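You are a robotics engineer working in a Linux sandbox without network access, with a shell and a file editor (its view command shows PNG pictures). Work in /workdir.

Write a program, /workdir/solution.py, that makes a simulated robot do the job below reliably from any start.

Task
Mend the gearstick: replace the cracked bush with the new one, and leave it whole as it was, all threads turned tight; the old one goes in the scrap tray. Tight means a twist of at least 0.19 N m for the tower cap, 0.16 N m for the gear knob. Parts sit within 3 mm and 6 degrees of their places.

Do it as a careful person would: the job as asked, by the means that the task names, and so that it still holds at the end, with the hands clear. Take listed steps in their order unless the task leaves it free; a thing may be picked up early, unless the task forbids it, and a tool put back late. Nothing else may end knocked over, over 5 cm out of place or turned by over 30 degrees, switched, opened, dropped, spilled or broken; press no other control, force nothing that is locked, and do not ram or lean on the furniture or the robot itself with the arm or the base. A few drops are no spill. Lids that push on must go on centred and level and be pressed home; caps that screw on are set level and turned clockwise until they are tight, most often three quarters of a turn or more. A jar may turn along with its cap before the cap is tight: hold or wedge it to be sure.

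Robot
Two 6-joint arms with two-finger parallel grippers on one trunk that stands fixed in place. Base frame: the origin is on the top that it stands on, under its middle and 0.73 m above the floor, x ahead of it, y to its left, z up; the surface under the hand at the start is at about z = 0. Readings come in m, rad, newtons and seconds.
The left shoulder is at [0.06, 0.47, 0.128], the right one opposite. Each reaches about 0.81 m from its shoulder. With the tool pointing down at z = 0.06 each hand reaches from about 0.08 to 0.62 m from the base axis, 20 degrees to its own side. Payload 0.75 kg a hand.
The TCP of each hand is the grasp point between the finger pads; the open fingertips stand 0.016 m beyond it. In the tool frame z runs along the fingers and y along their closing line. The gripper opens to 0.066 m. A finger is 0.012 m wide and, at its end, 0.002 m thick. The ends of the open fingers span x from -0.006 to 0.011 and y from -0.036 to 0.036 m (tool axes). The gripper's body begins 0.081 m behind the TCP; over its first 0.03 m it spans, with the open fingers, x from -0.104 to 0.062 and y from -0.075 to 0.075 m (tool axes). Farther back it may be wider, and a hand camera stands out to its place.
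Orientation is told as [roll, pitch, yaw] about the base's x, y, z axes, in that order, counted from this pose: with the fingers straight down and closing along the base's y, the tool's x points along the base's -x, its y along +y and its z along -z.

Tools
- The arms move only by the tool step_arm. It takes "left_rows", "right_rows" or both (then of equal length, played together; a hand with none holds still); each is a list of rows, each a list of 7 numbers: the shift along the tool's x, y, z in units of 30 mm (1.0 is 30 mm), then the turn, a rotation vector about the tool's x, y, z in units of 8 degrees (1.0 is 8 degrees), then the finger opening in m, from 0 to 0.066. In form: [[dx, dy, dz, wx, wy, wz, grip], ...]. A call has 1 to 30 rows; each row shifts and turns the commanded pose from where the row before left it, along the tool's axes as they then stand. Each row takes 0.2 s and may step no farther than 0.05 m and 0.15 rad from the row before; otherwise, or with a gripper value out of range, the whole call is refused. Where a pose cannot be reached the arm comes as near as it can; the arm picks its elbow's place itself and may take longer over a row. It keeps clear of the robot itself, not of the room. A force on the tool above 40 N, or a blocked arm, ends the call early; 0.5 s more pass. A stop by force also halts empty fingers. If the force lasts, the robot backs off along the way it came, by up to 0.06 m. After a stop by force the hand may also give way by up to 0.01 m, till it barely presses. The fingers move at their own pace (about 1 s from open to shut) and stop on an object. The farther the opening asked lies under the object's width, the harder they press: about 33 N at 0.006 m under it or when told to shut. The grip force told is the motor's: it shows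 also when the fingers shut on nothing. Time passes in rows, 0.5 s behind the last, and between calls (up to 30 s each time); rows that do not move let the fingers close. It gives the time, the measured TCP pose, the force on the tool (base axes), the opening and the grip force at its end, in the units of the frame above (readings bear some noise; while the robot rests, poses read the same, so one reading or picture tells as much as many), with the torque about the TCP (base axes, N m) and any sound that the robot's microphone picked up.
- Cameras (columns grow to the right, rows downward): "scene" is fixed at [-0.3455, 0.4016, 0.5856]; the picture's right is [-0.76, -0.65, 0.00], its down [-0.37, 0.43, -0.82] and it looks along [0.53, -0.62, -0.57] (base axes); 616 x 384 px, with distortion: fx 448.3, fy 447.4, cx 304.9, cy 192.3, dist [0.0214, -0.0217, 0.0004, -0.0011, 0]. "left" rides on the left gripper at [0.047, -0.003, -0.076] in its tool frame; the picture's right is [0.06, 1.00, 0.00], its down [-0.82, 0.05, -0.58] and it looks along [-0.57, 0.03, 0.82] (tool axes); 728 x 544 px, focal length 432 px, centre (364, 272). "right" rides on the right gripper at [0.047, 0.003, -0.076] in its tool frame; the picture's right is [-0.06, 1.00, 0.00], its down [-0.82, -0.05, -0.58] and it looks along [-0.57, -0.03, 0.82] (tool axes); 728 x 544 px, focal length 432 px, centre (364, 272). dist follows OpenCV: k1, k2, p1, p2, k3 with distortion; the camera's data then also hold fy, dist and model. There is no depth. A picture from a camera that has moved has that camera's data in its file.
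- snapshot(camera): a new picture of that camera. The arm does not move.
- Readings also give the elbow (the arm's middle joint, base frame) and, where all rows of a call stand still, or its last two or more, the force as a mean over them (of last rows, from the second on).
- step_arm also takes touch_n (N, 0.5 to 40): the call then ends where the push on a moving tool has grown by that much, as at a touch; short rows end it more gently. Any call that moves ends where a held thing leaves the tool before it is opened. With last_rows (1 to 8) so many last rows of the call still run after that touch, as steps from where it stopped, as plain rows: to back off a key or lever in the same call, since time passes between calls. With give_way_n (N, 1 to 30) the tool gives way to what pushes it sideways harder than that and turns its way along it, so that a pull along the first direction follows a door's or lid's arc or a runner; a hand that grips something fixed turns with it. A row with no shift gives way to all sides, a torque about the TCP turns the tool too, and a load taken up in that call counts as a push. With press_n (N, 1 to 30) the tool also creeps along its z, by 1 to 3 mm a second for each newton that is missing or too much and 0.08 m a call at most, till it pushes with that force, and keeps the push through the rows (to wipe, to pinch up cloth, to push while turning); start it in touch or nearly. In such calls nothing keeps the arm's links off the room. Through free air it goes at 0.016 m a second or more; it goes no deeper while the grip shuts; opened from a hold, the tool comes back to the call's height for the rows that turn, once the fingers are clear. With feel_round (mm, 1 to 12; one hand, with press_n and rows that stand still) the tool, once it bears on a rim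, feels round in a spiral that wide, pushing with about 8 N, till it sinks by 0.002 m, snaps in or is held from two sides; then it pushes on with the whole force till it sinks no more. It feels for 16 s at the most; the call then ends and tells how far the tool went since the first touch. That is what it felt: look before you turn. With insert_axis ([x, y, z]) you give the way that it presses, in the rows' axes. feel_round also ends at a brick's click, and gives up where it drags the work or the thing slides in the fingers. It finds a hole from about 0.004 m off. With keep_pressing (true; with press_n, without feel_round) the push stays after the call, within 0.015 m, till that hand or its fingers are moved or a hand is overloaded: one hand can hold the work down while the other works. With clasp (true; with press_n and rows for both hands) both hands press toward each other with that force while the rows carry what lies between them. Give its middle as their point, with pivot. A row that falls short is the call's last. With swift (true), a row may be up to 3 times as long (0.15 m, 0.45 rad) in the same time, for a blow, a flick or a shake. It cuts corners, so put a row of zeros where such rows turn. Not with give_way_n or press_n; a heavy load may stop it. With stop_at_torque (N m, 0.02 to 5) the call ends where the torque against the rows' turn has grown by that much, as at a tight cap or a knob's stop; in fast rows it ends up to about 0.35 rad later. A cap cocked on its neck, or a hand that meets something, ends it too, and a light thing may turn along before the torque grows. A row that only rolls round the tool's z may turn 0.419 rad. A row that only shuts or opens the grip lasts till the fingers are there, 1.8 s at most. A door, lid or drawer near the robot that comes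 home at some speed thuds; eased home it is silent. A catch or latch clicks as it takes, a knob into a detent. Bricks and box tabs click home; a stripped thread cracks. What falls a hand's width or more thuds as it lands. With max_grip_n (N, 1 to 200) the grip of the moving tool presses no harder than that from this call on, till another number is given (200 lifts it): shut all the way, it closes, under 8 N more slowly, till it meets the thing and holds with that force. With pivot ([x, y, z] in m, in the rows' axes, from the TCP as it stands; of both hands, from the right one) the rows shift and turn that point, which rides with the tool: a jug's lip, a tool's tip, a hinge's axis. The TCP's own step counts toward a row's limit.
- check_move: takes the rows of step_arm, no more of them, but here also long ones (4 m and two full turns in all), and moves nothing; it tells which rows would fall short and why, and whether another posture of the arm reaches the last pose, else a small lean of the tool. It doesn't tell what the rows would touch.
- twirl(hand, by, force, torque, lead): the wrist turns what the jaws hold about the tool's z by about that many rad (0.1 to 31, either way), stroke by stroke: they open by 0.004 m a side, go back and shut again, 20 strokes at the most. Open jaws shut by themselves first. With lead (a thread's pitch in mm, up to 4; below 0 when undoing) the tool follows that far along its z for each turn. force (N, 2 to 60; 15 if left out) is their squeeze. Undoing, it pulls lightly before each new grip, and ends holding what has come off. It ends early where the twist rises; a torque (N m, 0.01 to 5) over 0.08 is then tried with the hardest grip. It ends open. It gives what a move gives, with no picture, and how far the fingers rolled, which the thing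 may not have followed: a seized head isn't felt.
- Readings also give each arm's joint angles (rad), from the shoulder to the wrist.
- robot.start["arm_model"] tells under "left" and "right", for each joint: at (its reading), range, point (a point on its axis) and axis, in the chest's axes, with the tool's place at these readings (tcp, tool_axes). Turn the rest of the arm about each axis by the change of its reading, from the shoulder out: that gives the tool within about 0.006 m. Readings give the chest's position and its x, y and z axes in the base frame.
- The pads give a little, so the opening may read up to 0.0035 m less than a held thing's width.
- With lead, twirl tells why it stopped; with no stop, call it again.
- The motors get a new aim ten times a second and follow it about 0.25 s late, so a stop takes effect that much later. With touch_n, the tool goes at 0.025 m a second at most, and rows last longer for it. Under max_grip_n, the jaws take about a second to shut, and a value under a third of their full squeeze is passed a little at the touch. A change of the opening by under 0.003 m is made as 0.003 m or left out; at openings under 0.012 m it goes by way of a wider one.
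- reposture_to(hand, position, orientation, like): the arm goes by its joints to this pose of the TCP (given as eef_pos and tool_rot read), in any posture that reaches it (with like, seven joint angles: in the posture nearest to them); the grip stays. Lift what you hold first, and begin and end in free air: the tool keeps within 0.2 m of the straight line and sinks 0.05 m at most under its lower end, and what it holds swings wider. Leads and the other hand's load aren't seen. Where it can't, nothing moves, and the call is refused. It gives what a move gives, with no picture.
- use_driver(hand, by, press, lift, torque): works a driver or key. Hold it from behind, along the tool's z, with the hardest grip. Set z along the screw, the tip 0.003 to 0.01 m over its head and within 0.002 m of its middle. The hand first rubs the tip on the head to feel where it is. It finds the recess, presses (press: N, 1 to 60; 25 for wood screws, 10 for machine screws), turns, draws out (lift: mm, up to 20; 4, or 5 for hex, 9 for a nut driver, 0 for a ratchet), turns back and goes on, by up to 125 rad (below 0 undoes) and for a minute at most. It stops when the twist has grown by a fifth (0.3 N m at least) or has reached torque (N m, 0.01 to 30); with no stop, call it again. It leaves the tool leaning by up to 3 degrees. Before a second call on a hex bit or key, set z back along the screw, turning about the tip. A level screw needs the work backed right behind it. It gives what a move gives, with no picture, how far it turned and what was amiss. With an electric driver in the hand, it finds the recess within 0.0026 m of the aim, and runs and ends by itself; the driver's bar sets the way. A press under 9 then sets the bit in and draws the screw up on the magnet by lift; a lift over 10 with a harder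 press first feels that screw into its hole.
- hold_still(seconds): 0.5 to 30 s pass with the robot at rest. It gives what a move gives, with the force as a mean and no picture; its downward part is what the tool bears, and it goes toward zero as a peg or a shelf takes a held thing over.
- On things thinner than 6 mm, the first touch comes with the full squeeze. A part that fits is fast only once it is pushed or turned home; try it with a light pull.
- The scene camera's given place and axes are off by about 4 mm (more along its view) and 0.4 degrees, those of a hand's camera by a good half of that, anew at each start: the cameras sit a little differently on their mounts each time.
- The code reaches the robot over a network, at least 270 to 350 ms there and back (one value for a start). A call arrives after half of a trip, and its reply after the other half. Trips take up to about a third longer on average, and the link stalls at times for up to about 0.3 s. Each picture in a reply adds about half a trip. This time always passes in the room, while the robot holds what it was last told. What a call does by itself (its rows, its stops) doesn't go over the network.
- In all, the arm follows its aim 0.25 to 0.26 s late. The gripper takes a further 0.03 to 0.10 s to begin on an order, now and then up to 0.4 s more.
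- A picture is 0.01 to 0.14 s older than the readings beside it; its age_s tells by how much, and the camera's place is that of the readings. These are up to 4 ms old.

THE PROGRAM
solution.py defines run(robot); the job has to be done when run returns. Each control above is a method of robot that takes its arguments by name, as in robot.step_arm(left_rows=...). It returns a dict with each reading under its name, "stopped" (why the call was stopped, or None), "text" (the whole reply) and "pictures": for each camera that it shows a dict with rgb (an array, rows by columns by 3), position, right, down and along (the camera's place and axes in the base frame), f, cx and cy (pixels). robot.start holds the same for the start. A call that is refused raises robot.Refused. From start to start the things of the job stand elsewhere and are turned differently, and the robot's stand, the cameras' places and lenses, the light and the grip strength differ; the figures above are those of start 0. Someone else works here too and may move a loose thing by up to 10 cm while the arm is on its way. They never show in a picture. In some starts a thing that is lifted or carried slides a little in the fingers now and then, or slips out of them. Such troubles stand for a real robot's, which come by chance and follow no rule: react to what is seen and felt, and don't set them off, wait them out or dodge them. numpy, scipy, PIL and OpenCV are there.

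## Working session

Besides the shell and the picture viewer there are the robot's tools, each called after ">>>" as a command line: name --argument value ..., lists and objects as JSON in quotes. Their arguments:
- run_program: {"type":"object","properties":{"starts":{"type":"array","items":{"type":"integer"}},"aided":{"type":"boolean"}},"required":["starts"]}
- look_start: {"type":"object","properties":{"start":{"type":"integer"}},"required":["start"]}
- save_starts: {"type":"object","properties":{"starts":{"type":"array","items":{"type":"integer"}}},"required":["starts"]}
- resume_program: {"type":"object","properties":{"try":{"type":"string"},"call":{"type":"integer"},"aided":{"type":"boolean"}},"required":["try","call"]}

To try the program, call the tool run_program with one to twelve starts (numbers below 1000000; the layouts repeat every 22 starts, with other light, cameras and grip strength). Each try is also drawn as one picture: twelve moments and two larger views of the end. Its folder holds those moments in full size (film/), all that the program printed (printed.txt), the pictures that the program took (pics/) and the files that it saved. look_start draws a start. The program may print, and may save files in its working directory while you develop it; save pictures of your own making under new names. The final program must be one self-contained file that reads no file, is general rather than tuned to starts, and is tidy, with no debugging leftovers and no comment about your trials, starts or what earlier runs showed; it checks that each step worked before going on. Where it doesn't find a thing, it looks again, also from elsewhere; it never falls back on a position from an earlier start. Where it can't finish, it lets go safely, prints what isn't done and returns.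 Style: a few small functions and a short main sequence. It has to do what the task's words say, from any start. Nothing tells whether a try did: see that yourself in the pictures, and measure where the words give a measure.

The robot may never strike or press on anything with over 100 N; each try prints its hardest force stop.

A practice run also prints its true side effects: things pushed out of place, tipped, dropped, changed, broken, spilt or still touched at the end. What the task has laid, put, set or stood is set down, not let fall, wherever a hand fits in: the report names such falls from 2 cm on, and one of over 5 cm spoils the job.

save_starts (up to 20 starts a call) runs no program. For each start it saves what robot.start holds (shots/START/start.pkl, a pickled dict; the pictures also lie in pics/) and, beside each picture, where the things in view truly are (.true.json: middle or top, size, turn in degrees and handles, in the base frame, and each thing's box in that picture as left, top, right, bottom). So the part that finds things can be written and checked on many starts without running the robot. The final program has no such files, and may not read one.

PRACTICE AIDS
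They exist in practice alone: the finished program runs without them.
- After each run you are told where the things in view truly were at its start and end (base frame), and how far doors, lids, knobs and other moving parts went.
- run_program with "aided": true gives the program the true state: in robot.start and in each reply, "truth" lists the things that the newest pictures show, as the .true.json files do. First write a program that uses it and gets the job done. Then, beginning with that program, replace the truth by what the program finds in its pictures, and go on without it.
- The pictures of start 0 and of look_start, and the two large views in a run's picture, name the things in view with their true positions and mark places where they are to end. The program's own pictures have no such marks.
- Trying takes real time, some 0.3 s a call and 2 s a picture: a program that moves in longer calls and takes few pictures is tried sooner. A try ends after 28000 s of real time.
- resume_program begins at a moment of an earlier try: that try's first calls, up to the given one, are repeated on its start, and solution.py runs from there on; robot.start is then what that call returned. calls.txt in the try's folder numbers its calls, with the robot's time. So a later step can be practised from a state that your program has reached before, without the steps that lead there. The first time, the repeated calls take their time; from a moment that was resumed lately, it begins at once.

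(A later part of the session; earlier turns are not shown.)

>>> run_program --starts '[9,11,12,14,15,16]' --aided true

```text
start 9: the program ran to its end; ended at 1569 s after 1096 calls; force stops 0; side effects: none; picture: runs/038_start9/film.png
truly, at the start (base frame, m): gearstick middle [0.13, -0.015, 0.031], turned -90.0 degrees; gear lever rod middle [0.13, -0.015, 0.093], turned -90.0 degrees; new bush middle [0.161, 0.2, 0.019], turned 136.0 degrees; lever gaiter middle [0.13, -0.015, 0.113], turned -90.0 degrees; tower cap middle [0.13, -0.015, 0.077], turned -90.0 degrees; gear knob middle [0.13, -0.015, 0.169], turned -90.0 degrees; scrap tray top [0.147, -0.249, 0.004], turned 122.0 degrees; gearstick leaflet middle [0.48, 0.043, 0.133], turned -98.0 degrees; yellow test lead middle [0.303, -0.48, 0.003]; yellow plug middle [0.459, -0.46, 0.007], turned 90.0 degrees; blue test lead middle [0.303, -0.54, 0.003]; yellow plug middle [0.459, -0.5, 0.007], turned 90.0 degrees; spare parts board middle [0.105, 0.22, 0.005], turned -100.0 degrees; blue plug middle [0.459, -0.52, 0.007], turned 90.0 degrees; scrap tray middle [0.147, -0.249, 0.018], turned -58.0 degrees; blue plug middle [0.459, -0.56, 0.007], turned 90.0 degrees
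truly, at the end (base frame, m): gearstick middle [0.131, -0.013, 0.031], turned -89.0 degrees; gear lever rod middle [0.131, -0.013, 0.093], turned -90.0 degrees; lever gaiter middle [0.131, -0.013, 0.113], turned -89.0 degrees; tower cap middle [0.131, -0.013, 0.077], turned 127.0 degrees; gear knob middle [0.131, -0.013, 0.169], turned 27.0 degrees; cracked bush middle [0.142, -0.222, 0.014], turned -95.0 degrees; scrap tray top [0.147, -0.249, 0.004], turned 122.0 degrees; red test lead middle [0.303, 0.45, 0.003]; yellow test lead middle [0.303, -0.48, 0.003]; scrap tray middle [0.147, -0.249, 0.018], turned -58.0 degrees; green test lead middle [0.303, 0.51, 0.003]; red plug middle [0.459, 0.43, 0.007], turned 90.0 degrees; yellow plug middle [0.459, -0.46, 0.007], turned 90.0 degrees; spare parts board middle [0.105, 0.22, 0.005], turned -100.0 degrees; blue test lead middle [0.303, -0.54, 0.003]; red plug middle [0.459, 0.47, 0.007], turned 90.0 degrees
Trouble (put on the new bush): the new bush is not on its seat
Trouble (put on the gear knob): the gear knob does not catch its thread
The gearstick is mended.

start 11: the program ran to its end; ended at 1348 s after 1005 calls; force stops 0; side effects: none; picture: runs/038_start11/film.png
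truly, at the start (base frame, m): gearstick middle [0.18, 0.035, 0.031], turned -90.0 degrees; new bush middle [0.045, 0.147, 0.01], turned 35.0 degrees; lever gaiter middle [0.18, 0.035, 0.113], turned -90.0 degrees; tower cap middle [0.18, 0.035, 0.077], turned -90.0 degrees; gear knob middle [0.18, 0.035, 0.169], turned -90.0 degrees; scrap tray top [0.055, -0.24, 0.004], turned 110.0 degrees; gearstick leaflet middle [0.55, 0.048, 0.133], turned -106.0 degrees; spare parts board middle [0.195, 0.254, 0.005], turned -89.0 degrees; scrap tray middle [0.055, -0.24, 0.018], turned -70.0 degrees; yellow test lead middle [0.353, -0.43, 0.003]; blue test lead middle [0.353, -0.49, 0.003]; yellow plug middle [0.509, -0.45, 0.007], turned 90.0 degrees; blue plug middle [0.509, -0.47, 0.007], turned 90.0 degrees
truly, at the end (base frame, m): gearstick middle [0.179, 0.039, 0.031], turned -91.0 degrees; gear lever rod middle [0.179, 0.039, 0.093], turned -93.0 degrees; lever gaiter middle [0.179, 0.039, 0.113], turned -84.0 degrees; tower cap middle [0.179, 0.039, 0.077], turned 32.0 degrees; gear knob middle [0.179, 0.039, 0.169], turned 100.0 degrees; cracked bush middle [0.056, -0.208, 0.014], turned -76.0 degrees; scrap tray top [0.055, -0.24, 0.004], turned 110.0 degrees; yellow test lead middle [0.353, -0.43, 0.003]; spare parts board middle [0.195, 0.254, 0.005], turned -89.0 degrees; blue test lead middle [0.353, -0.49, 0.003]; red test lead middle [0.353, 0.5, 0.003]; yellow plug middle [0.509, -0.41, 0.007], turned 90.0 degrees; yellow plug middle [0.509, -0.45, 0.007], turned 90.0 degrees; scrap tray middle [0.055, -0.24, 0.018], turned -70.0 degrees; blue plug middle [0.509, -0.47, 0.007], turned 90.0 degrees; red plug middle [0.509, 0.48, 0.007], turned 90.0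 degrees
Trouble (put on the gaiter): stopped in row 2 (left hand): the held thing left the tool; the commanded pose is now the measured one
The gearstick is mended.

start 12: the program ran to its end; ended at 1402 s after 963 calls; force stops 0; side effects: none; picture: runs/038_start12/film.png
truly, at the start (base frame, m): gearstick middle [0.13, -0.015, 0.031], turned -90.0 degrees; new bush middle [0.054, 0.243, 0.019], turned 148.0 degrees; lever gaiter middle [0.13, -0.015, 0.113], turned -90.0 degrees; tower cap middle [0.13, -0.015, 0.077], turned -90.0 degrees; gear knob middle [0.13, -0.015, 0.169], turned -90.0 degrees; scrap tray top [0.153, -0.304, 0.004], turned 129.0 degrees; yellow plug middle [0.459, -0.46, 0.007], turned 90.0 degrees; red plug middle [0.459, 0.47, 0.007], turned 90.0 degrees; green plug middle [0.459, 0.49, 0.007], turned 90.0 degrees; yellow plug middle [0.459, -0.5, 0.007], turned 90.0 degrees; red plug middle [0.459, 0.43, 0.007], turned 90.0 degrees; blue plug middle [0.459, -0.52, 0.007], turned 90.0 degrees; green plug middle [0.459, 0.53, 0.007], turned 90.0 degrees; yellow test lead middle [0.303, -0.48, 0.003]; white plug middle [0.459, 0.55, 0.007], turned 90.0 degrees; red test lead middle [0.303, 0.45, 0.003]
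truly, at the end (base frame, m): gearstick middle [0.131, -0.011, 0.031], turned -89.0 degrees; gear lever rod middle [0.131, -0.012, 0.093], turned -90.0 degrees; lever gaiter middle [0.131, -0.011, 0.113], turned -153.0 degrees; tower cap middle [0.131, -0.011, 0.077], turned 129.0 degrees; gear knob middle [0.131, -0.012, 0.169], turned -26.0 degrees; cracked bush middle [0.142, -0.276, 0.014], turned -110.0 degrees; scrap tray top [0.153, -0.304, 0.004], turned 129.0 degrees; red test lead middle [0.303, 0.45, 0.003]; scrap tray middle [0.153, -0.304, 0.018], turned -51.0 degrees; yellow test lead middle [0.303, -0.48, 0.003]; spare parts board middle [0.137, 0.239, 0.005], turned -89.0 degrees; green test lead middle [0.303, 0.51, 0.003]; red plug middle [0.459, 0.43, 0.007], turned 90.0 degrees; yellow plug middle [0.459, -0.46, 0.007], turned 90.0 degrees; red plug middle [0.459, 0.47, 0.007], turned 90.0 degrees; blue test lead middle [0.303, -0.54, 0.003]
Trouble (put on the new bush): the new bush cannot be made out in the fingers
The gearstick is mended.

start 14: the program ran to its end; ended at 1393 s after 1017 calls; force stops 0; side effects: none; picture: runs/038_start14/film.png
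truly, at the start (base frame, m): gearstick middle [0.18, 0.035, 0.031], turned -90.0 degrees; new bush middle [0.115, 0.246, 0.019], turned 53.0 degrees; lever gaiter middle [0.18, 0.035, 0.113], turned -90.0 degrees; tower cap middle [0.18, 0.035, 0.077], turned -90.0 degrees; gear knob middle [0.18, 0.035, 0.169], turned -90.0 degrees; scrap tray top [0.167, -0.182, 0.004], turned 53.0 degrees; gearstick leaflet middle [0.538, 0.133, 0.133], turned -91.0 degrees; scrap tray middle [0.167, -0.182, 0.018], turned -127.0 degrees; spare parts board middle [0.086, 0.25, 0.005], turned -74.0 degrees; yellow test lead middle [0.353, -0.43, 0.003]; yellow plug middle [0.509, -0.41, 0.007], turned 90.0 degrees; blue test lead middle [0.353, -0.49, 0.003]; red test lead middle [0.353, 0.5, 0.003]; yellow plug middle [0.509, -0.45, 0.007], turned 90.0 degrees; blue plug middle [0.509, -0.47, 0.007], turned 90.0 degrees; red plug middle [0.509, 0.48, 0.007], turned 90.0 degrees
truly, at the end (base frame, m): gearstick middle [0.18, 0.042, 0.031], turned -90.0 degrees; gear lever rod middle [0.18, 0.042, 0.093], turned -92.0 degrees; lever gaiter middle [0.18, 0.042, 0.113], turned -90.0 degrees; tower cap middle [0.18, 0.042, 0.077], turned 38.0 degrees; gear knob middle [0.18, 0.042, 0.169], turned 103.0 degrees; cracked bush middle [0.181, -0.179, 0.014], turned -106.0 degrees; scrap tray top [0.167, -0.182, 0.004], turned 53.0 degrees; yellow test lead middle [0.353, -0.43, 0.003]; blue test lead middle [0.353, -0.49, 0.003]; red test lead middle [0.353, 0.5, 0.003]; scrap tray middle [0.167, -0.182, 0.018], turned -127.0 degrees; spare parts board middle [0.086, 0.25, 0.005], turned -74.0 degrees; yellow plug middle [0.509, -0.41, 0.007], turned 90.0 degrees; green test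 lead middle [0.353, 0.56, 0.003]; yellow plug middle [0.509, -0.45, 0.007], turned 90.0 degrees; gearstick leaflet middle [0.538, 0.133, 0.133], turned -91.0 degrees
Trouble (put on the tower cap): the tower cap has slid in the fingers
The gearstick is mended.

start 15: the program ran to its end; ended at 1357 s after 936 calls; force stops 0; side effects: none; picture: runs/038_start15/film.png
truly, at the start (base frame, m): gearstick middle [0.18, 0.035, 0.031], turned -90.0 degrees; gear lever rod middle [0.18, 0.035, 0.093], turned -90.0 degrees; new bush middle [0.108, 0.23, 0.019], turned -143.0 degrees; lever gaiter middle [0.18, 0.035, 0.113], turned -90.0 degrees; tower cap middle [0.18, 0.035, 0.077], turned -90.0 degrees; gear knob middle [0.18, 0.035, 0.169], turned -90.0 degrees; scrap tray top [0.129, -0.215, 0.004], turned 97.0 degrees; gearstick leaflet middle [0.541, 0.11, 0.133], turned -78.0 degrees; scrap tray middle [0.129, -0.215, 0.018], turned -83.0 degrees; yellow test lead middle [0.353, -0.43, 0.003]; yellow plug middle [0.509, -0.41, 0.007], turned 90.0 degrees; spare parts board middle [0.117, 0.251, 0.005], turned -90.0 degrees; yellow plug middle [0.509, -0.45, 0.007], turned 90.0 degrees; blue test lead middle [0.353, -0.49, 0.003]; blue plug middle [0.509, -0.47, 0.007], turned 90.0 degrees; blue plug middle [0.509, -0.51, 0.007], turned 90.0 degrees
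truly, at the end (base frame, m): gearstick middle [0.179, 0.038, 0.031], turned -90.0 degrees; gear lever rod middle [0.179, 0.038, 0.093], turned -91.0 degrees; lever gaiter middle [0.179, 0.039, 0.113], turned -94.0 degrees; tower cap middle [0.179, 0.038, 0.077], turned 138.0 degrees; gear knob middle [0.179, 0.038, 0.169], turned 31.0 degrees; cracked bush middle [0.133, -0.199, 0.014], turned -93.0 degrees; scrap tray top [0.129, -0.215, 0.004], turned 97.0 degrees; yellow test lead middle [0.353, -0.43, 0.003]; blue test lead middle [0.353, -0.49, 0.003]; scrap tray middle [0.129, -0.215, 0.018], turned -83.0 degrees; spare parts board middle [0.117, 0.25, 0.005], turned -90.0 degrees; yellow plug middle [0.509, -0.41, 0.007], turned 90.0 degrees; yellow plug middle [0.509, -0.45, 0.007], turned 90.0 degrees; blue plug middle [0.509, -0.47, 0.007], turned 90.0 degrees; blue plug middle [0.509, -0.51, 0.007], turned 90.0 degrees; gearstick leaflet middle [0.541, 0.11, 0.133], turned -78.0 degrees
Trouble (put on the tower cap): the tower cap has slid in the fingers
The gearstick is mended.

start 16: the program ran to its end; ended at 1311 s after 933 calls; force stops 0; side effects: none; picture: runs/038_start16/film.png
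truly, at the start (base frame, m): gearstick middle [0.13, -0.015, 0.031], turned -90.0 degrees; new bush middle [0.142, 0.161, 0.019], turned -159.0 degrees; lever gaiter middle [0.13, -0.015, 0.113], turned -90.0 degrees; tower cap middle [0.13, -0.015, 0.077], turned -90.0 degrees; gear knob middle [0.13, -0.015, 0.169], turned -90.0 degrees; scrap tray top [0.162, -0.195, 0.004], turned 101.0 degrees; gearstick leaflet middle [0.504, 0.042, 0.133], turned -107.0 degrees; yellow plug middle [0.459, -0.46, 0.007], turned 90.0 degrees; yellow plug middle [0.459, -0.5, 0.007], turned 90.0 degrees; blue plug middle [0.459, -0.52, 0.007], turned 90.0 degrees; yellow test lead middle [0.303, -0.48, 0.003]; blue plug middle [0.459, -0.56, 0.007], turned 90.0 degrees; blue test lead middle [0.303, -0.54, 0.003]; scrap tray middle [0.162, -0.195, 0.018], turned -79.0 degrees; spare parts board middle [0.07, 0.226, 0.005], turned -64.0 degrees
truly, at the end (base frame, m): gearstick middle [0.132, -0.01, 0.031], turned -87.0 degrees; gear lever rod middle [0.132, -0.01, 0.093], turned -89.0 degrees; lever gaiter middle [0.132, -0.01, 0.113], turned -88.0 degrees; tower cap middle [0.132, -0.01, 0.077], turned 53.0 degrees; gear knob middle [0.132, -0.01, 0.169], turned 27.0 degrees; cracked bush middle [0.155, -0.185, 0.014], turned -92.0 degrees; scrap tray top [0.162, -0.195, 0.004], turned 101.0 degrees; red test lead middle [0.303, 0.45, 0.003]; yellow test lead middle [0.303, -0.48, 0.003]; green test lead middle [0.303, 0.51, 0.003]; scrap tray middle [0.162, -0.195, 0.018], turned -79.0 degrees; red plug middle [0.459, 0.43, 0.007], turned 90.0 degrees; yellow plug middle [0.459, -0.46, 0.007], turned 90.0 degrees; red plug middle [0.459, 0.47, 0.007], turned 90.0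 degrees; blue test lead middle [0.303, -0.54, 0.003]; green plug middle [0.459, 0.49, 0.007], turned 90.0 degrees
The gearstick is mended.
```

```bash
cd /workdir; dev/S 038; for s in 9; do n=$(grep "does not catch" runs/038_start$s/log.txt | awk '{print $1}'); dev/R 038_start$s $((n-60)) $((n+110)) 'free_spot|choose|twists' 260; done
```

```text
== 038_start11 1005 1347.7 s step_arm | The gearstick is mended.
 745 1038 !! stopped in row 2 (left hand): the held thing left the tool; the commanded pose is now the measured one []
 745 1038 MISHAP stopped in row 2 (left hand): the held thing left the tool; the commanded pose is now the measured one
== 038_start12 963 1402.2 s step_arm | The gearstick is mended.
 374 591 MISHAP the new bush cannot be made out in the fingers
== 038_start14 1017 1392.8 s step_arm | The gearstick is mended.
 1 1 !! None ['head pan, tilt: [0.045, 1.119]']
 2 3 !! None ['head pan, tilt: [0.045, 1.119]']
 3 5 !! None ['head pan, tilt: [0.045, 1.119]']
 4 6 !! None ['head pan, tilt: [0.045, 1.119]']
 5 9 !! None ['head pan, tilt: [0.045, 1.119]']
 9 13 !! None ['head pan, tilt: [0.045, 1.119]']
 11 16 !! None ['head pan, tilt: [0.045, 1.119]']
 13 19 !! None ['head pan, tilt: [0.045, 1.119]']
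 14 21 !! None ['head pan, tilt: [0.045, 1.119]']
 15 23 !! None ['head pan, tilt: [0.045, 1.119]']
 16 25 !! None ['head pan, tilt: [0.045, 1.119]']
 17 26 !! None ['head pan, tilt: [0.045, 1.119]']
 18 28 !! None ['head pan, tilt: [0.045, 1.119]']
 22 33 !! None ['head pan, tilt: [0.045, 1.119]']
 23 34 !! None ['head pan, tilt: [0.045, 1.119]']
 25 37 !! None ['head pan, tilt: [0.045, 1.119]']
 27 40 !! None ['head pan, tilt: [0.045, 1.119]']
 28 42 !! None ['head pan, tilt: [0.045, 1.119]']
 30 45 !! None ['head pan, tilt: [0.045, 1.119]']
 32 47 !! None ['head pan, tilt: [0.045, 1.119]']
 33 49 !! None ['head pan, tilt: [0.045, 1.119]']
 34 51 !! None ['head pan, tilt: [0.045, 1.119]']
 35 52 !! None ['head pan, tilt: [0.045, 1.119]']
 36 53 !! None ['head pan, tilt: [0.045, 1.119]']
 37 54 !! None ['head pan, tilt: [0.045, 1.119]']
 38 56 !! None ['head pan, tilt: [0.045, 1.119]']
 39 57 !! None ['head pan, tilt: [0.045, 1.119]']
 40 61 !! None ['head pan, tilt: [0.045, 1.119]']
 41 62 !! None ['head pan, tilt: [0.045, 1.119]']
 42 66 !! None ['head pan, tilt: [0.045, 1.119]']
 43 67 !! None ['head pan, tilt: [0.045, 1.119]']
 44 68 !! None ['head pan, tilt: [0.045, 1.119]']
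 45 69 !! None ['head pan, tilt: [0.045, 1.119]']
 46 73 !! None ['head pan, tilt: [0.045, 1.119]']
 47 74 !! None ['head pan, tilt: [0.045, 1.119]']
 48 78 !! None ['head pan, tilt: [0.045, 1.119]']
 49 79 !! None ['head pan, tilt: [0.045, 1.119]']
 50 81 !! None ['head pan, tilt: [0.045, 1.119]']
 51 82 !! None ['head pan, tilt: [0.045, 1.119]']
 52 85 !! None ['head pan, tilt: [0.045, 1.119]']
 53 87 !! None ['head pan, tilt: [0.045, 1.119]']
 54 90 !! None ['head pan, tilt: [0.045, 1.119]']
 55 92 !! None ['head pan, tilt: [0.045, 1.119]']
 56 93 !! None ['head pan, tilt: [0.045, 1.119]']
 57 94 !! None ['head pan, tilt: [0.045, 1.119]']
 58 96 !! None ['head pan, tilt: [0.045, 1.119]']
 59 97 !! None ['head pan, tilt: [0.045, 1.119]']
 60 100 !! None ['head pan, tilt: [0.045, 1.119]']
 61 102 !! None ['head pan, tilt: [0.045, 1.119]']
 62 103 !! None ['head pan, tilt: [0.045, 1.119]']
 63 104 !! None ['head pan, tilt: [0.045, 1.119]']
 64 106 !! None ['head pan, tilt: [0.045, 1.119]']
 65 109 !! None ['head pan, tilt: [0.045, 1.119]']
 66 110 !! None ['head pan, tilt: [0.045, 1.119]']
 67 112 !! None ['head pan, tilt: [0.045, 1.119]']
 68 113 !! None ['head pan, tilt: [0.045, 1.119]']
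 69 114 !! None ['head pan, tilt: [0.045, 1.119]']
 70 115 !! None ['head pan, tilt: [0.045, 1.119]']
 71 117 !! None ['head pan, tilt: [0.045, 1.119]']
 72 118 !! None ['head pan, tilt: [0.045, 1.119]']
 73 122 !! None ['head pan, tilt: [0.045, 1.119]']
 74 123 !! None ['head pan, tilt: [0.045, 1.119]']
 75 124 !! None ['head pan, tilt: [0.045, 1.119]']
 76 125 !! None ['head pan, tilt: [0.045, 1.119]']
 77 126 !! None ['head pan, tilt: [0.045, 1.119]']
 78 128 !! None ['head pan, tilt: [0.045, 1.119]']
 79 131 !! None ['head pan, tilt: [0.045, 1.119]']
 80 133 !! None ['head pan, tilt: [0.045, 1.119]']
 81 134 !! None ['head pan, tilt: [0.045, 1.119]']
 82 135 !! None ['head pan, tilt: [0.045, 1.119]']
 83 137 !! None ['head pan, tilt: [0.045, 1.119]']
 84 138 !! None ['head pan, tilt: [0.045, 1.119]']
 85 141 !! None ['head pan, tilt: [0.045, 1.119]']
 86 142 !! None ['head pan, tilt: [0.045, 1.119]']
 87 144 !! None ['head pan, tilt: [0.045, 1.119]']
 88 145 !! None ['head pan, tilt: [0.045, 1.119]']
 89 146 !! None ['head pan, tilt: [0.045, 1.119]']
 90 147 !! None ['head pan, tilt: [0.045, 1.119]']
 91 151 !! None ['head pan, tilt: [0.045, 1.119]']
 92 152 !! None ['head pan, tilt: [0.045, 1.119]']
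 93 153 !! None ['head pan, tilt: [0.045, 1.119]']
 94 155 !! None ['head pan, tilt: [0.045, 1.119]']
 95 156 !! None ['head pan, tilt: [0.045, 1.119]']
 96 157 !! None ['head pan, tilt: [0.045, 1.119]']
 97 159 !! None ['head pan, tilt: [0.045, 1.119]']
 98 160 !! None ['head pan, tilt: [0.045, 1.119]']
 99 164 !! None ['head pan, tilt: [0.045, 1.119]']
 100 165 !! None ['head pan, tilt: [0.045, 1.119]']
 101 166 !! None ['head pan, tilt: [0.045, 1.119]']
 102 167 !! None ['head pan, tilt: [0.045, 1.119]']
 103 168 !! None ['head pan, tilt: [0.045, 1.119]']
 106 174 !! None ['head pan, tilt: [0.045, 1.119]']
 107 176 !! None ['head pan, tilt: [0.045, 1.119]']
 108 179 !! None ['head pan, tilt: [0.045, 1.119]']
 109 180 !! None ['head pan, tilt: [0.045, 1.119]']
 110 181 !! None ['head pan, tilt: [0.045, 1.119]']
 111 182 !! None ['head pan, tilt: [0.045, 1.119]']
 112 184 !! None ['head pan, tilt: [0.045, 1.119]']
 113 185 !! None ['head pan, tilt: [0.045, 1.119]']
 114 186 !! None ['head pan, tilt: [0.045, 1.119]']
 115 187 !! None ['head pan, tilt: [0.045, 1.119]']
 116 188 !! None ['head pan, tilt: [0.045, 1.119]']
 117 190 !! None ['head pan, tilt: [0.045, 1.119]']
 118 191 !! None ['head pan, tilt: [0.045, 1.119]']
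 119 192 !! None ['head pan, tilt: [0.045, 1.119]']
 120 193 !! None ['head pan, tilt: [0.045, 1.119]']
 121 195 !! None ['head pan, tilt: [0.045, 1.119]']
 122 196 !! None ['head pan, tilt: [0.045, 1.119]']
 123 197 !! None ['head pan, tilt: [0.045, 1.119]']
 124 199 !! None ['head pan, tilt: [0.045, 1.119]']
 125 201 !! None ['head pan, tilt: [0.045, 1.119]']
 126 202 !! None ['head pan, tilt: [0.045, 1.119]']
 127 205 !! None ['head pan, tilt: [0.045, 1.119]']
 129 208 !! None ['head pan, tilt: [0.045, 1.119]']
 131 210 !! None ['head pan, tilt: [0.045, 1.119]']
 132 211 !! None ['head pan, tilt: [0.045, 1.119]']
 133 212 !! None ['head pan, tilt: [0.045, 1.119]']
 134 213 !! None ['head pan, tilt: [0.045, 1.119]']
 135 215 !! None ['head pan, tilt: [0.045, 1.119]']
 136 216 !! None ['head pan, tilt: [0.045, 1.119]']
 137 218 !! None ['head pan, tilt: [0.045, 1.119]']
 138 219 !! None ['head pan, tilt: [0.045, 1.119]']
 139 220 !! None ['head pan, tilt: [0.045, 1.119]']
 140 221 !! None ['head pan, tilt: [0.045, 1.119]']
 141 222 !! None ['head pan, tilt: [0.045, 1.119]']
 142 224 !! None ['head pan, tilt: [0.045, 1.119]']
 143 225 !! None ['head pan, tilt: [0.045, 1.119]']
 144 227 !! None ['head pan, tilt: [0.045, 1.119]']
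 145 228 !! None ['head pan, tilt: [0.045, 1.119]']
 146 229 !! None ['head pan, tilt: [0.045, 1.119]']
 147 230 !! None ['head pan, tilt: [0.045, 1.119]']
 148 232 !! None ['head pan, tilt: [0.045, 1.119]']
 149 233 !! None ['head pan, tilt: [0.045, 1.119]']
 150 234 !! None ['head pan, tilt: [0.045, 1.119]']
 151 235 !! None ['head pan, tilt: [0.045, 1.119]']
 152 237 !! None ['head pan, tilt: [0.045, 1.119]']
 153 238 !! None ['head pan, tilt: [0.045, 1.119]']
 156 242 !! None ['head pan, tilt: [0.045, 1.119]']
 157 244 !! None ['head pan, tilt: [0.045, 1.119]']
 158 245 !! None ['head pan, tilt: [0.045, 1.119]']
 159 246 !! None ['head pan, tilt: [0.045, 1.119]']
 160 248 !! None ['head pan, tilt: [0.045, 1.119]']
 161 249 !! None ['head pan, tilt: [0.045, 1.119]']
 162 250 !! None ['head pan, tilt: [0.045, 1.119]']
 163 251 !! None ['head pan, tilt: [0.045, 1.119]']
 164 253 !! None ['head pan, tilt: [0.045, 1.119]']
 165 254 !! None ['head pan, tilt: [0.045, 1.119]']
 166 255 !! None ['head pan, tilt: [0.045, 1.119]']
 167 256 !! None ['head pan, tilt: [0.045, 1.119]']
 168 258 !! None ['head pan, tilt: [0.045, 1.119]']
 169 259 !! None ['head pan, tilt: [0.045, 1.119]']
 170 260 !! None ['head pan, tilt: [0.045, 1.119]']
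 171 261 !! None ['head pan, tilt: [0.045, 1.119]']
 172 262 !! None ['head pan, tilt: [0.045, 1.119]']
 173 264 !! None ['head pan, tilt: [0.045, 1.119]']
 174 265 !! None ['head pan, tilt: [0.045, 1.119]']
 175 266 !! None ['head pan, tilt: [0.045, 1.119]']
 176 268 !! None ['head pan, tilt: [0.045, 1.119]']
 177 270 !! None ['head pan, tilt: [0.045, 1.119]']
 178 272 !! None ['head pan, tilt: [0.045, 1.119]']
 180 275 !! None ['head pan, tilt: [0.045, 1.119]']
 182 277 !! None ['head pan, tilt: [0.045, 1.119]']
 183 279 !! None ['head pan, tilt: [0.045, 1.119]']
 184 281 !! None ['head pan, tilt: [0.045, 1.119]']
 185 283 !! None ['head pan, tilt: [0.045, 1.119]']
 186 284 !! None ['head pan, tilt: [0.045, 1.119]']
 187 285 !! None ['head pan, tilt: [0.045, 1.119]']
 188 286 !! None ['head pan, tilt: [0.045, 1.119]']
 189 288 !! None ['head pan, tilt: [0.045, 1.119]']
 190 289 !! None ['head pan, tilt: [0.045, 1.119]']
 191 290 !! None ['head pan, tilt: [0.045, 1.119]']
 192 291 !! None ['head pan, tilt: [0.045, 1.119]']
 193 293 !! None ['head pan, tilt: [0.045, 1.119]']
 194 294 !! None ['head pan, tilt: [0.045, 1.119]']
 195 298 !! None ['head pan, tilt: [0.045, 1.119]']
 196 299 !! None ['head pan, tilt: [0.045, 1.119]']
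 197 302 !! None ['head pan, tilt: [0.045, 1.119]']
 198 304 !! None ['head pan, tilt: [0.045, 1.119]']
 199 305 !! None ['head pan, tilt: [0.045, 1.119]']
 200 306 !! None ['head pan, tilt: [0.045, 1.119]']
 201 307 !! None ['head pan, tilt: [0.045, 1.119]']
 202 311 !! None ['head pan, tilt: [0.045, 1.119]']
 203 312 !! None ['head pan, tilt: [0.045, 1.119]']
 204 313 !! None ['head pan, tilt: [0.045, 1.119]']
 205 315 !! None ['head pan, tilt: [0.045, 1.119]']
 206 316 !! None ['head pan, tilt: [0.045, 1.119]']
 207 319 !! None ['head pan, tilt: [0.045, 1.119]']
 208 321 !! None ['head pan, tilt: [0.045, 1.119]']
 209 322 !! None ['head pan, tilt: [0.045, 1.119]']
 210 323 !! None ['head pan, tilt: [0.045, 1.119]']
 211 327 !! None ['head pan, tilt: [0.045, 1.119]']
 212 328 !! None ['head pan, tilt: [0.045, 1.119]']
 213 329 !! None ['head pan, tilt: [0.045, 1.119]']
 214 330 !! None ['head pan, tilt: [0.045, 1.119]']
 215 332 !! None ['head pan, tilt: [0.045, 1.119]']
 216 335 !! None ['head pan, tilt: [0.045, 1.119]']
 217 336 !! None ['head pan, tilt: [0.045, 1.119]']
 218 338 !! None ['head pan, tilt: [0.045, 1.119]']
 219 339 !! None ['head pan, tilt: [0.045, 1.119]']
 220 340 !! None ['head pan, tilt: [0.045, 1.119]']
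 221 344 !! None ['head pan, tilt: [0.045, 1.119]']
 222 345 !! None ['head pan, tilt: [0.045, 1.119]']
 223 346 !! None ['head pan, tilt: [0.045, 1.119]']
 224 347 !! None ['head pan, tilt: [0.045, 1.119]']
 225 349 !! None ['head pan, tilt: [0.045, 1.119]']
 226 350 !! None ['head pan, tilt: [0.045, 1.119]']
 227 351 !! None ['head pan, tilt: [0.045, 1.119]']
 228 352 !! None ['head pan, tilt: [0.045, 1.119]']
 229 353 !! None ['head pan, tilt: [0.045, 1.119]']
 230 355 !! None ['head pan, tilt: [0.045, 1.119]']
 231 356 !! None ['head pan, tilt: [0.045, 1.119]']
 232 357 !! None ['head pan, tilt: [0.045, 1.119]']
 233 358 !! None ['head pan, tilt: [0.045, 1.119]']
 236 364 !! None ['head pan, tilt: [0.045, 1.119]']
 237 367 !! None ['head pan, tilt: [0.045, 1.119]']
 238 369 !! None ['head pan, tilt: [0.045, 1.119]']
 239 370 !! None ['head pan, tilt: [0.045, 1.119]']
 240 371 !! None ['head pan, tilt: [0.045, 1.119]']
 241 373 !! None ['head pan, tilt: [0.045, 1.119]']
 242 374 !! None ['head pan, tilt: [0.045, 1.119]']
 243 375 !! None ['head pan, tilt: [0.045, 1.119]']
 244 376 !! None ['head pan, tilt: [0.045, 1.119]']
 245 378 !! None ['head pan, tilt: [0.045, 1.119]']
 246 379 !! None ['head pan, tilt: [0.045, 1.119]']
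 247 380 !! None ['head pan, tilt: [0.045, 1.119]']
 248 381 !! None ['head pan, tilt: [0.045, 1.119]']
 249 383 !! None ['head pan, tilt: [0.045, 1.119]']
 250 384 !! None ['head pan, tilt: [0.045, 1.119]']
 251 385 !! None ['head pan, tilt: [0.045, 1.119]']
 252 386 !! None ['head pan, tilt: [0.045, 1.119]']
 253 388 !! None ['head pan, tilt: [0.045, 1.119]']
 254 389 !! None ['head pan, tilt: [0.045, 1.119]']
 255 390 !! None ['head pan, tilt: [0.045, 1.119]']
 256 392 !! None ['head pan, tilt: [0.045, 1.119]']
 257 394 !! None ['head pan, tilt: [0.045, 1.119]']
 259 397 !! None ['head pan, tilt: [0.045, 1.119]']
 261 400 !! None ['head pan, tilt: [0.045, 1.119]']
 262 401 !! None ['head pan, tilt: [0.045, 1.119]']
 263 402 !! None ['head pan, tilt: [0.045, 1.119]']
 264 404 !! None ['head pan, tilt: [0.045, 1.119]']
 265 405 !! None ['head pan, tilt: [0.045, 1.119]']
 266 407 !! None ['head pan, tilt: [0.045, 1.119]']
 267 408 !! None ['head pan, tilt: [0.045, 1.119]']
 268 409 !! None ['head pan, tilt: [0.045, 1.119]']
 269 410 !! None ['head pan, tilt: [0.045, 1.119]']
 270 411 !! None ['head pan, tilt: [0.045, 1.119]']
 271 413 !! None ['head pan, tilt: [0.045, 1.119]']
 272 414 !! None ['head pan, tilt: [0.045, 1.119]']
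 273 416 !! None ['head pan, tilt: [0.045, 1.119]']
 274 417 !! None ['head pan, tilt: [0.045, 1.119]']
 275 418 !! None ['head pan, tilt: [0.045, 1.119]']
 276 420 !! None ['head pan, tilt: [0.045, 1.119]']
 277 421 !! None ['head pan, tilt: [0.045, 1.119]']
 278 423 !! None ['head pan, tilt: [0.045, 1.119]']
 279 424 !! None ['head pan, tilt: [0.045, 1.119]']
 280 425 !! None ['head pan, tilt: [0.045, 1.119]']
 281 426 !! None ['head pan, tilt: [0.045, 1.119]']
 282 427 !! None ['head pan, tilt: [0.045, 1.119]']
 283 429 !! None ['head pan, tilt: [0.045, 1.119]']
 286 432 !! None ['head pan, tilt: [0.045, 1.119]']
 287 434 !! None ['head pan, tilt: [0.045, 1.119]']
 288 436 !! None ['head pan, tilt: [0.045, 1.119]']
 289 437 !! None ['head pan, tilt: [0.045, 1.119]']
 290 438 !! None ['head pan, tilt: [0.045, 1.119]']
 291 440 !! None ['head pan, tilt: [0.045, 1.119]']
 292 441 !! None ['head pan, tilt: [0.045, 1.119]']
 293 442 !! None ['head pan, tilt: [0.045, 1.119]']
 294 443 !! None ['head pan, tilt: [0.045, 1.119]']
 295 444 !! None ['head pan, tilt: [0.045, 1.119]']
 296 446 !! None ['head pan, tilt: [0.045, 1.119]']
 297 447 !! None ['head pan, tilt: [0.045, 1.119]']
 298 448 !! None ['head pan, tilt: [0.045, 1.119]']
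 299 449 !! None ['head pan, tilt: [0.045, 1.119]']
 300 451 !! None ['head pan, tilt: [0.045, 1.119]']
 301 453 !! None ['head pan, tilt: [0.045, 1.119]']
 302 455 !! None ['head pan, tilt: [0.045, 1.119]']
 303 457 !! None ['head pan, tilt: [0.045, 1.119]']
 304 459 !! None ['head pan, tilt: [0.045, 1.119]']
 305 461 !! None ['head pan, tilt: [0.045, 1.119]']
 307 463 !! None ['head pan, tilt: [0.045, 1.119]']
 309 465 !! None ['head pan, tilt: [0.045, 1.119]']
 311 467 !! None ['head pan, tilt: [0.045, 1.119]']
< truncated lines 289-704 >
...792 1129 !! None ['head pan, tilt: [0.045, 1.119]']
 793 1130 !! None ['head pan, tilt: [0.045, 1.119]']
 794 1131 !! None ['head pan, tilt: [0.045, 1.119]']
 795 1132 !! None ['head pan, tilt: [0.045, 1.119]']
 796 1133 !! None ['head pan, tilt: [0.045, 1.119]']
 797 1134 !! None ['head pan, tilt: [0.045, 1.119]']
 798 1135 !! None ['head pan, tilt: [0.045, 1.119]']
 799 1136 !! None ['head pan, tilt: [0.045, 1.119]']
 800 1137 !! None ['head pan, tilt: [0.045, 1.119]']
 801 1138 !! None ['head pan, tilt: [0.045, 1.119]']
 802 1139 !! None ['head pan, tilt: [0.045, 1.119]']
 803 1140 !! None ['head pan, tilt: [0.045, 1.119]']
 804 1142 !! None ['head pan, tilt: [0.045, 1.119]']
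 805 1143 !! None ['head pan, tilt: [0.045, 1.119]']
 806 1144 !! None ['head pan, tilt: [0.045, 1.119]']
 807 1145 !! None ['head pan, tilt: [0.045, 1.119]']
 808 1146 !! None ['head pan, tilt: [0.045, 1.119]']
 809 1147 !! None ['head pan, tilt: [0.045, 1.119]']
 810 1148 !! None ['head pan, tilt: [0.045, 1.119]']
 811 1149 !! None ['head pan, tilt: [0.045, 1.119]']
 812 1150 !! None ['head pan, tilt: [0.045, 1.119]']
 813 1151 !! None ['head pan, tilt: [0.045, 1.119]']
 814 1152 !! None ['head pan, tilt: [0.045, 1.119]']
 815 1153 !! None ['head pan, tilt: [0.045, 1.119]']
 816 1154 !! None ['head pan, tilt: [0.045, 1.119]']
 817 1155 !! None ['head pan, tilt: [0.045, 1.119]']
 818 1156 !! None ['head pan, tilt: [0.045, 1.119]']
 819 1157 !! None ['head pan, tilt: [0.045, 1.119]']
 820 1158 !! None ['head pan, tilt: [0.045, 1.119]']
 821 1159 !! None ['head pan, tilt: [0.045, 1.119]']
 822 1160 !! None ['head pan, tilt: [0.045, 1.119]']
 823 1164 !! None ['head pan, tilt: [0.045, 1.119]']
 824 1165 !! None ['head pan, tilt: [0.045, 1.119]']
 825 1167 !! None ['head pan, tilt: [0.045, 1.119]']
 826 1168 !! None ['head pan, tilt: [0.045, 1.119]']
 827 1170 !! None ['head pan, tilt: [0.045, 1.119]']
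 828 1171 !! None ['head pan, tilt: [0.045, 1.119]']
 829 1172 !! None ['head pan, tilt: [0.045, 1.119]']
 830 1173 !! None ['head pan, tilt: [0.045, 1.119]']
 831 1174 !! None ['head pan, tilt: [0.045, 1.119]']
 832 1176 !! None ['head pan, tilt: [0.045, 1.119]']
 833 1177 !! None ['head pan, tilt: [0.045, 1.119]']
 834 1178 !! None ['head pan, tilt: [0.045, 1.119]']
 835 1179 !! None ['head pan, tilt: [0.045, 1.119]']
 836 1180 !! None ['head pan, tilt: [0.045, 1.119]']
 837 1181 !! None ['head pan, tilt: [0.045, 1.119]']
 838 1182 !! None ['head pan, tilt: [0.045, 1.119]']
 839 1183 !! None ['head pan, tilt: [0.045, 1.119]']
 840 1184 !! None ['head pan, tilt: [0.045, 1.119]']
 841 1185 !! None ['head pan, tilt: [0.045, 1.119]']
 842 1186 !! None ['head pan, tilt: [0.045, 1.119]']
 843 1187 !! None ['head pan, tilt: [0.045, 1.119]']
 844 1188 !! None ['head pan, tilt: [0.045, 1.119]']
 845 1189 !! None ['head pan, tilt: [0.045, 1.119]']
 846 1190 !! None ['head pan, tilt: [0.045, 1.119]']
 847 1191 !! None ['head pan, tilt: [0.045, 1.119]']
 848 1192 !! None ['head pan, tilt: [0.045, 1.119]']
 849 1193 !! None ['head pan, tilt: [0.045, 1.119]']
 850 1194 !! None ['head pan, tilt: [0.045, 1.119]']
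 851 1195 !! None ['head pan, tilt: [0.045, 1.119]']
 852 1196 !! None ['head pan, tilt: [0.045, 1.119]']
 853 1197 !! None ['head pan, tilt: [0.045, 1.119]']
 854 1198 !! None ['head pan, tilt: [0.045, 1.119]']
 855 1199 !! None ['head pan, tilt: [0.045, 1.119]']
 856 1200 !! None ['head pan, tilt: [0.045, 1.119]']
 857 1201 !! None ['head pan, tilt: [0.045, 1.119]']
 858 1203 !! None ['head pan, tilt: [0.045, 1.119]']
 859 1206 !! None ['head pan, tilt: [0.045, 1.119]']
 860 1208 !! None ['head pan, tilt: [0.045, 1.119]']
 861 1209 !! None ['head pan, tilt: [0.045, 1.119]']
 862 1210 !! None ['head pan, tilt: [0.045, 1.119]']
 863 1212 !! None ['head pan, tilt: [0.045, 1.119]']
 864 1213 !! None ['head pan, tilt: [0.045, 1.119]']
 865 1214 !! None ['head pan, tilt: [0.045, 1.119]']
 866 1215 !! None ['head pan, tilt: [0.045, 1.119]']
 867 1216 !! None ['head pan, tilt: [0.045, 1.119]']
 868 1217 !! None ['head pan, tilt: [0.045, 1.119]']
 869 1218 !! None ['head pan, tilt: [0.045, 1.119]']
 870 1219 !! None ['head pan, tilt: [0.045, 1.119]']
 871 1220 !! None ['head pan, tilt: [0.045, 1.119]']
 872 1221 !! None ['head pan, tilt: [0.045, 1.119]']
 873 1222 !! None ['head pan, tilt: [0.045, 1.119]']
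 874 1223 !! None ['head pan, tilt: [0.045, 1.119]']
 875 1224 !! None ['head pan, tilt: [0.045, 1.119]']
 876 1225 !! None ['head pan, tilt: [0.045, 1.119]']
 877 1226 !! None ['head pan, tilt: [0.045, 1.119]']
 878 1227 !! None ['head pan, tilt: [0.045, 1.119]']
 879 1228 !! None ['head pan, tilt: [0.045, 1.119]']
 880 1229 !! None ['head pan, tilt: [0.045, 1.119]']
 881 1230 !! None ['head pan, tilt: [0.045, 1.119]']
 882 1231 !! None ['head pan, tilt: [0.045, 1.119]']
 883 1232 !! None ['head pan, tilt: [0.045, 1.119]']
 884 1233 !! None ['head pan, tilt: [0.045, 1.119]']
 885 1234 !! None ['head pan, tilt: [0.045, 1.119]']
 886 1235 !! None ['head pan, tilt: [0.045, 1.119]']
 887 1236 !! None ['head pan, tilt: [0.045, 1.119]']
 888 1237 !! None ['head pan, tilt: [0.045, 1.119]']
 889 1238 !! None ['head pan, tilt: [0.045, 1.119]']
 890 1239 !! None ['head pan, tilt: [0.045, 1.119]']
 891 1240 !! None ['head pan, tilt: [0.045, 1.119]']
 892 1242 !! None ['head pan, tilt: [0.045, 1.119]']
 893 1245 !! None ['head pan, tilt: [0.045, 1.119]']
 894 1246 !! None ['head pan, tilt: [0.045, 1.119]']
 895 1248 !! None ['head pan, tilt: [0.045, 1.119]']
 896 1249 !! None ['head pan, tilt: [0.045, 1.119]']
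 897 1250 !! None ['head pan, tilt: [0.045, 1.119]']
 898 1251 !! None ['head pan, tilt: [0.045, 1.119]']
 899 1253 !! None ['head pan, tilt: [0.045, 1.119]']
 900 1254 !! None ['head pan, tilt: [0.045, 1.119]']
 901 1255 !! None ['head pan, tilt: [0.045, 1.119]']
 902 1256 !! None ['head pan, tilt: [0.045, 1.119]']
 903 1257 !! None ['head pan, tilt: [0.045, 1.119]']
 904 1258 !! None ['head pan, tilt: [0.045, 1.119]']
 905 1259 !! None ['head pan, tilt: [0.045, 1.119]']
 906 1260 !! None ['head pan, tilt: [0.045, 1.119]']
 907 1261 !! None ['head pan, tilt: [0.045, 1.119]']
 908 1262 !! None ['head pan, tilt: [0.045, 1.119]']
 909 1263 !! None ['head pan, tilt: [0.045, 1.119]']
 910 1264 !! None ['head pan, tilt: [0.045, 1.119]']
 911 1265 !! None ['head pan, tilt: [0.045, 1.119]']
 912 1266 !! None ['head pan, tilt: [0.045, 1.119]']
 913 1267 !! None ['head pan, tilt: [0.045, 1.119]']
 914 1268 !! None ['head pan, tilt: [0.045, 1.119]']
 915 1269 !! None ['head pan, tilt: [0.045, 1.119]']
 916 1270 !! None ['head pan, tilt: [0.045, 1.119]']
 917 1271 !! None ['head pan, tilt: [0.045, 1.119]']
 918 1272 !! None ['head pan, tilt: [0.045, 1.119]']
 919 1273 !! None ['head pan, tilt: [0.045, 1.119]']
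 920 1274 !! None ['head pan, tilt: [0.045, 1.119]']
 921 1275 !! None ['head pan, tilt: [0.045, 1.119]']
 922 1277 !! None ['head pan, tilt: [0.045, 1.119]']
 923 1278 !! None ['head pan, tilt: [0.045, 1.119]']
 924 1279 !! None ['head pan, tilt: [0.045, 1.119]']
 925 1280 !! None ['head pan, tilt: [0.045, 1.119]']
 926 1281 !! None ['head pan, tilt: [0.045, 1.119]']
 927 1282 !! None ['head pan, tilt: [0.045, 1.119]']
 928 1283 !! None ['head pan, tilt: [0.045, 1.119]']
 929 1286 !! None ['head pan, tilt: [0.045, 1.119]']
 930 1288 !! None ['head pan, tilt: [0.045, 1.119]']
 931 1290 !! None ['head pan, tilt: [0.045, 1.119]']
 932 1291 !! None ['head pan, tilt: [0.045, 1.119]']
 933 1292 !! None ['head pan, tilt: [0.045, 1.119]']
 934 1293 !! None ['head pan, tilt: [0.045, 1.119]']
 935 1294 !! None ['head pan, tilt: [0.045, 1.119]']
 936 1295 !! None ['head pan, tilt: [0.045, 1.119]']
 937 1296 !! None ['head pan, tilt: [0.045, 1.119]']
 938 1297 !! None ['head pan, tilt: [0.045, 1.119]']
 939 1298 !! None ['head pan, tilt: [0.045, 1.119]']
 940 1299 !! None ['head pan, tilt: [0.045, 1.119]']
 941 1300 !! None ['head pan, tilt: [0.045, 1.119]']
 942 1301 !! None ['head pan, tilt: [0.045, 1.119]']
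 943 1302 !! None ['head pan, tilt: [0.045, 1.119]']
 944 1303 !! None ['head pan, tilt: [0.045, 1.119]']
 945 1304 !! None ['head pan, tilt: [0.045, 1.119]']
 946 1305 !! None ['head pan, tilt: [0.045, 1.119]']
 947 1306 !! None ['head pan, tilt: [0.045, 1.119]']
 948 1307 !! None ['head pan, tilt: [0.045, 1.119]']
 949 1308 !! None ['head pan, tilt: [0.045, 1.119]']
 950 1309 !! None ['head pan, tilt: [0.045, 1.119]']
 951 1310 !! None ['head pan, tilt: [0.045, 1.119]']
 952 1311 !! None ['head pan, tilt: [0.045, 1.119]']
 953 1312 !! None ['head pan, tilt: [0.045, 1.119]']
 954 1314 !! None ['head pan, tilt: [0.045, 1.119]']
 955 1315 !! None ['head pan, tilt: [0.045, 1.119]']
 956 1316 !! None ['head pan, tilt: [0.045, 1.119]']
 957 1317 !! None ['head pan, tilt: [0.045, 1.119]']
 958 1318 !! None ['head pan, tilt: [0.045, 1.119]']
 959 1319 !! None ['head pan, tilt: [0.045, 1.119]']
 960 1320 !! None ['head pan, tilt: [0.045, 1.119]']
 961 1321 !! None ['head pan, tilt: [0.045, 1.119]']
 962 1322 !! None ['head pan, tilt: [0.045, 1.119]']
 963 1326 !! None ['head pan, tilt: [0.045, 1.119]']
 964 1327 !! None ['head pan, tilt: [0.045, 1.119]']
 965 1329 !! None ['head pan, tilt: [0.045, 1.119]']
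 966 1330 !! None ['head pan, tilt: [0.045, 1.119]']
 967 1331 !! None ['head pan, tilt: [0.045, 1.119]']
 968 1332 !! None ['head pan, tilt: [0.045, 1.119]']
 969 1333 !! None ['head pan, tilt: [0.045, 1.119]']
 970 1334 !! None ['head pan, tilt: [0.045, 1.119]']
 971 1336 !! None ['head pan, tilt: [0.045, 1.119]']
 972 1337 !! None ['head pan, tilt: [0.045, 1.119]']
 973 1338 !! None ['head pan, tilt: [0.045, 1.119]']
 974 1339 !! None ['head pan, tilt: [0.045, 1.119]']
 975 1340 !! None ['head pan, tilt: [0.045, 1.119]']
 976 1341 !! None ['head pan, tilt: [0.045, 1.119]']
 977 1342 !! None ['head pan, tilt: [0.045, 1.119]']
 978 1343 !! None ['head pan, tilt: [0.045, 1.119]']
 979 1344 !! None ['head pan, tilt: [0.045, 1.119]']
 980 1345 !! None ['head pan, tilt: [0.045, 1.119]']
 981 1346 !! None ['head pan, tilt: [0.045, 1.119]']
 982 1347 !! None ['head pan, tilt: [0.045, 1.119]']
 983 1348 !! None ['head pan, tilt: [0.045, 1.119]']
 984 1349 !! None ['head pan, tilt: [0.045, 1.119]']
 985 1350 !! None ['head pan, tilt: [0.045, 1.119]']
 986 1351 !! None ['head pan, tilt: [0.045, 1.119]']
 987 1352 !! None ['head pan, tilt: [0.045, 1.119]']
 988 1353 !! None ['head pan, tilt: [0.045, 1.119]']
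 989 1354 !! None ['head pan, tilt: [0.045, 1.119]']
 990 1355 !! None ['head pan, tilt: [0.045, 1.119]']
 991 1356 !! None ['head pan, tilt: [0.045, 1.119]']
 992 1357 !! None ['head pan, tilt: [0.045, 1.119]']
 993 1358 !! None ['head pan, tilt: [0.045, 1.119]']
 994 1359 !! None ['head pan, tilt: [0.045, 1.119]']
 995 1360 !! None ['head pan, tilt: [0.045, 1.119]']
 996 1362 !! None ['head pan, tilt: [0.045, 1.119]']
 997 1365 !! None ['head pan, tilt: [0.045, 1.119]']
 998 1367 !! None ['head pan, tilt: [0.045, 1.119]']
 999 1368 !! None ['head pan, tilt: [0.045, 1.119]']
1000 1369 !! None ['head pan, tilt: [0.045, 1.119]']
1001 1371 !! None ['head pan, tilt: [0.045, 1.119]']
1002 1372 !! None ['head pan, tilt: [0.045, 1.119]']
1003 1373 !! None ['head pan, tilt: [0.045, 1.119]']
1004 1374 !! None ['head pan, tilt: [0.045, 1.119]']
1005 1375 !! None ['head pan, tilt: [0.045, 1.119]']
1006 1376 !! None ['head pan, tilt: [0.045, 1.119]']
1007 1377 !! None ['head pan, tilt: [0.045, 1.119]']
1008 1379 !! None ['head pan, tilt: [0.045, 1.119]']
1009 1380 !! None ['head pan, tilt: [0.045, 1.119]']
1010 1381 !! None ['head pan, tilt: [0.045, 1.119]']
1011 1382 !! None ['head pan, tilt: [0.045, 1.119]']
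1012 1383 !! None ['head pan, tilt: [0.045, 1.119]']
1013 1384 !! None ['head pan, tilt: [0.045, 1.119]']
1014 1387 !! None ['head pan, tilt: [0.045, 1.119]']
1016 1391 !! None ['head pan, tilt: [0.045, 1.119]']
1017 1393 !! None ['head pan, tilt: [0.045, 1.119]']
== 038_start15 936 1356.5 s step_arm | The gearstick is mended.
 473 731 MISHAP the tower cap has slid in the fingers
== 038_start16 933 1311.2 s step_arm | The gearstick is mended.
== 038_start9 1096 1568.9 s step_arm | The gearstick is mended.
 438 669 MISHAP the new bush is not on its seat
 826 1216 MISHAP the gear knob does not catch its thread
769 grasp l p[249.1 55.4 31.7] w36.4 Fz0 Mz-0.07 q7 0.15
771 check_hold [0.2 -0.1 8.6] tilt0.3 sc0.91 c0.97 l p[248.1 54.7 67.7] w36.4 Fz-6 Mz0.06 q7 0.15 TRUE [240,41,55] t0
771 lower_onto_lever gear knob left
776 check_hold [0.4 -0.1 8.4] tilt-0.0 sc0.88 c0.98 l p[142.9 0.1 207.9] w36.4 Fz4 Mz-0.11 q7 2.89 TRUE [131,-12,197] t1
777 locate sc0.71 g[141.8 0.5] yaw1.6 sag2.3 TRUE [131,-13,31] t0
782 touch_down 6 to 173 l p[141.2 -0.5 193.2] w36.4 Fz4 Mz-0.04 q7 2.89 | 195.9/-6 193.6/-2 193.2/4
783 start_thread gear knob left
786 slide True to 202 l p[140.3 0.4 200.3] w36.4 Fz-
793 touch_down 7 to 170 l p[140.3 -3.3 189.4] w36.4 Fz11 Mz0.07 q7 2.90 | 196.6/4 191.3/2 189.6/4 189.5/6 189.6/3 189.4/11
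800 slide True to 201 l p[138.3 -3.0 201.8] w36.2 Fz
808 touch_down 8 to 173 l p[138.4 -5.5 189.3] w36.2 Fz12 Mz0.03 q7 2.89 | 199.0/3 197.0/4 194.6/4 191.0/4 189.5/6 189.5/7 189.3/12
816 slide True to 201 l p[136.8 -4.7 205.9] w36.2 Fz
825 touch_down 5 to 176 l p[136.8 -7.0 189.2] w36.2 Fz9 Mz-0.10 q7 2.89 | 202.6/3 198.6/4 195.1/4 190.9/3 189.6/2 189.4/-0 189.4/6 189.2/9
826 MISHAP the gear knob does not catch its thread
826 let_go left
831 slide True to 220 l p[136.8 -7.3 220.3] w36.2 Fz
832 check_hold [0.4 -0.1 8.1] tilt0.2 sc0.92 c0.98 l p[136.8 -7.3 220.3] w36.2 Fz-6 Mz-0.09 q7 2.89 TRUE [126,-19,211] t4
832 set_down left
847 touch_down 6 to 7 l p[252.5 116.0 31.5] w36.2 Fz9 Mz-0.04 q7 0.09 | 56.7/3 54.0/3 50.7/3 48.6/3 44.1/3 40.5/-1 38.8/3 35.9/2 31.9/2 31.5/9
851 put_on gear knob
855 locate sc0.82 g[142.8 -0.2] yaw1.4 sag1.9 TRUE [131,-13,31] t0
855 height_on_lever gear knob None sc0.24 TRUE [245,103,19] t0
858 find_part gear knob [253.4 115.2 20.0] ax[-0.3 1.2 88.7] TRUE [245,103,19] t0 
858 pick_up gear knob left
865 find_part gear knob [252.9 115.2 22.5] ax[-1.3 1.6 88.0] TRUE [245,103,19] t0 
868 make_out [252.9 115.3 22.6] ax[-1.0 1.8 88.0] sc0.86 c0.95 TRUE [245,103,19] t0 
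872 grasp l p[252.0 115.5 31.0] w36.2 Fz2 Mz-0.07 q7 0.09
874 check_hold [0.3 -0.1 8.1] tilt0.2 sc0.93 c0.97 l p[251.4 115.6 69.5] w36.2 Fz-6 Mz0.07 q7 0.09 TRUE [244,103,58] t1
874 lower_onto_lever gear knob left
879 check_hold [0.4 -0.1 8.0] tilt-0.1 sc0.92 c0.98 l p[144.3 -1.0 207.7] w36.2 Fz5 Mz-0.11 q7 2.89 TRUE [133,-13,198] t1
880 locate sc0.67 g[142.4 -0.8] yaw2.4 sag1.5 TRUE [131,-13,31] t0
886 touch_down 5 to 173 l p[141.8 -0.7 186.0] w36.2 Fz6 Mz-0.08 q7 2.89 | 194.1/3 193.4/-3 188.8/-1 185.9/3 186.0/6
887 start_thread gear knob left
892 slide False to 197 l p[142.8 -2.2 184.9] w36.2 Fz3 Mz-0.05 q7 -2.79 | 188.0/-6 188.1/-15 188.2/-20
892 tighten gear knob left
898 grasp l p[142.3 -1.7 187.3] w36.5 Fz0 Mz0.03 q7 2.90
933 grasp l p[142.3 -1.0 187.7] w36.7 Fz-0 Mz0.02 q7 2.90
```

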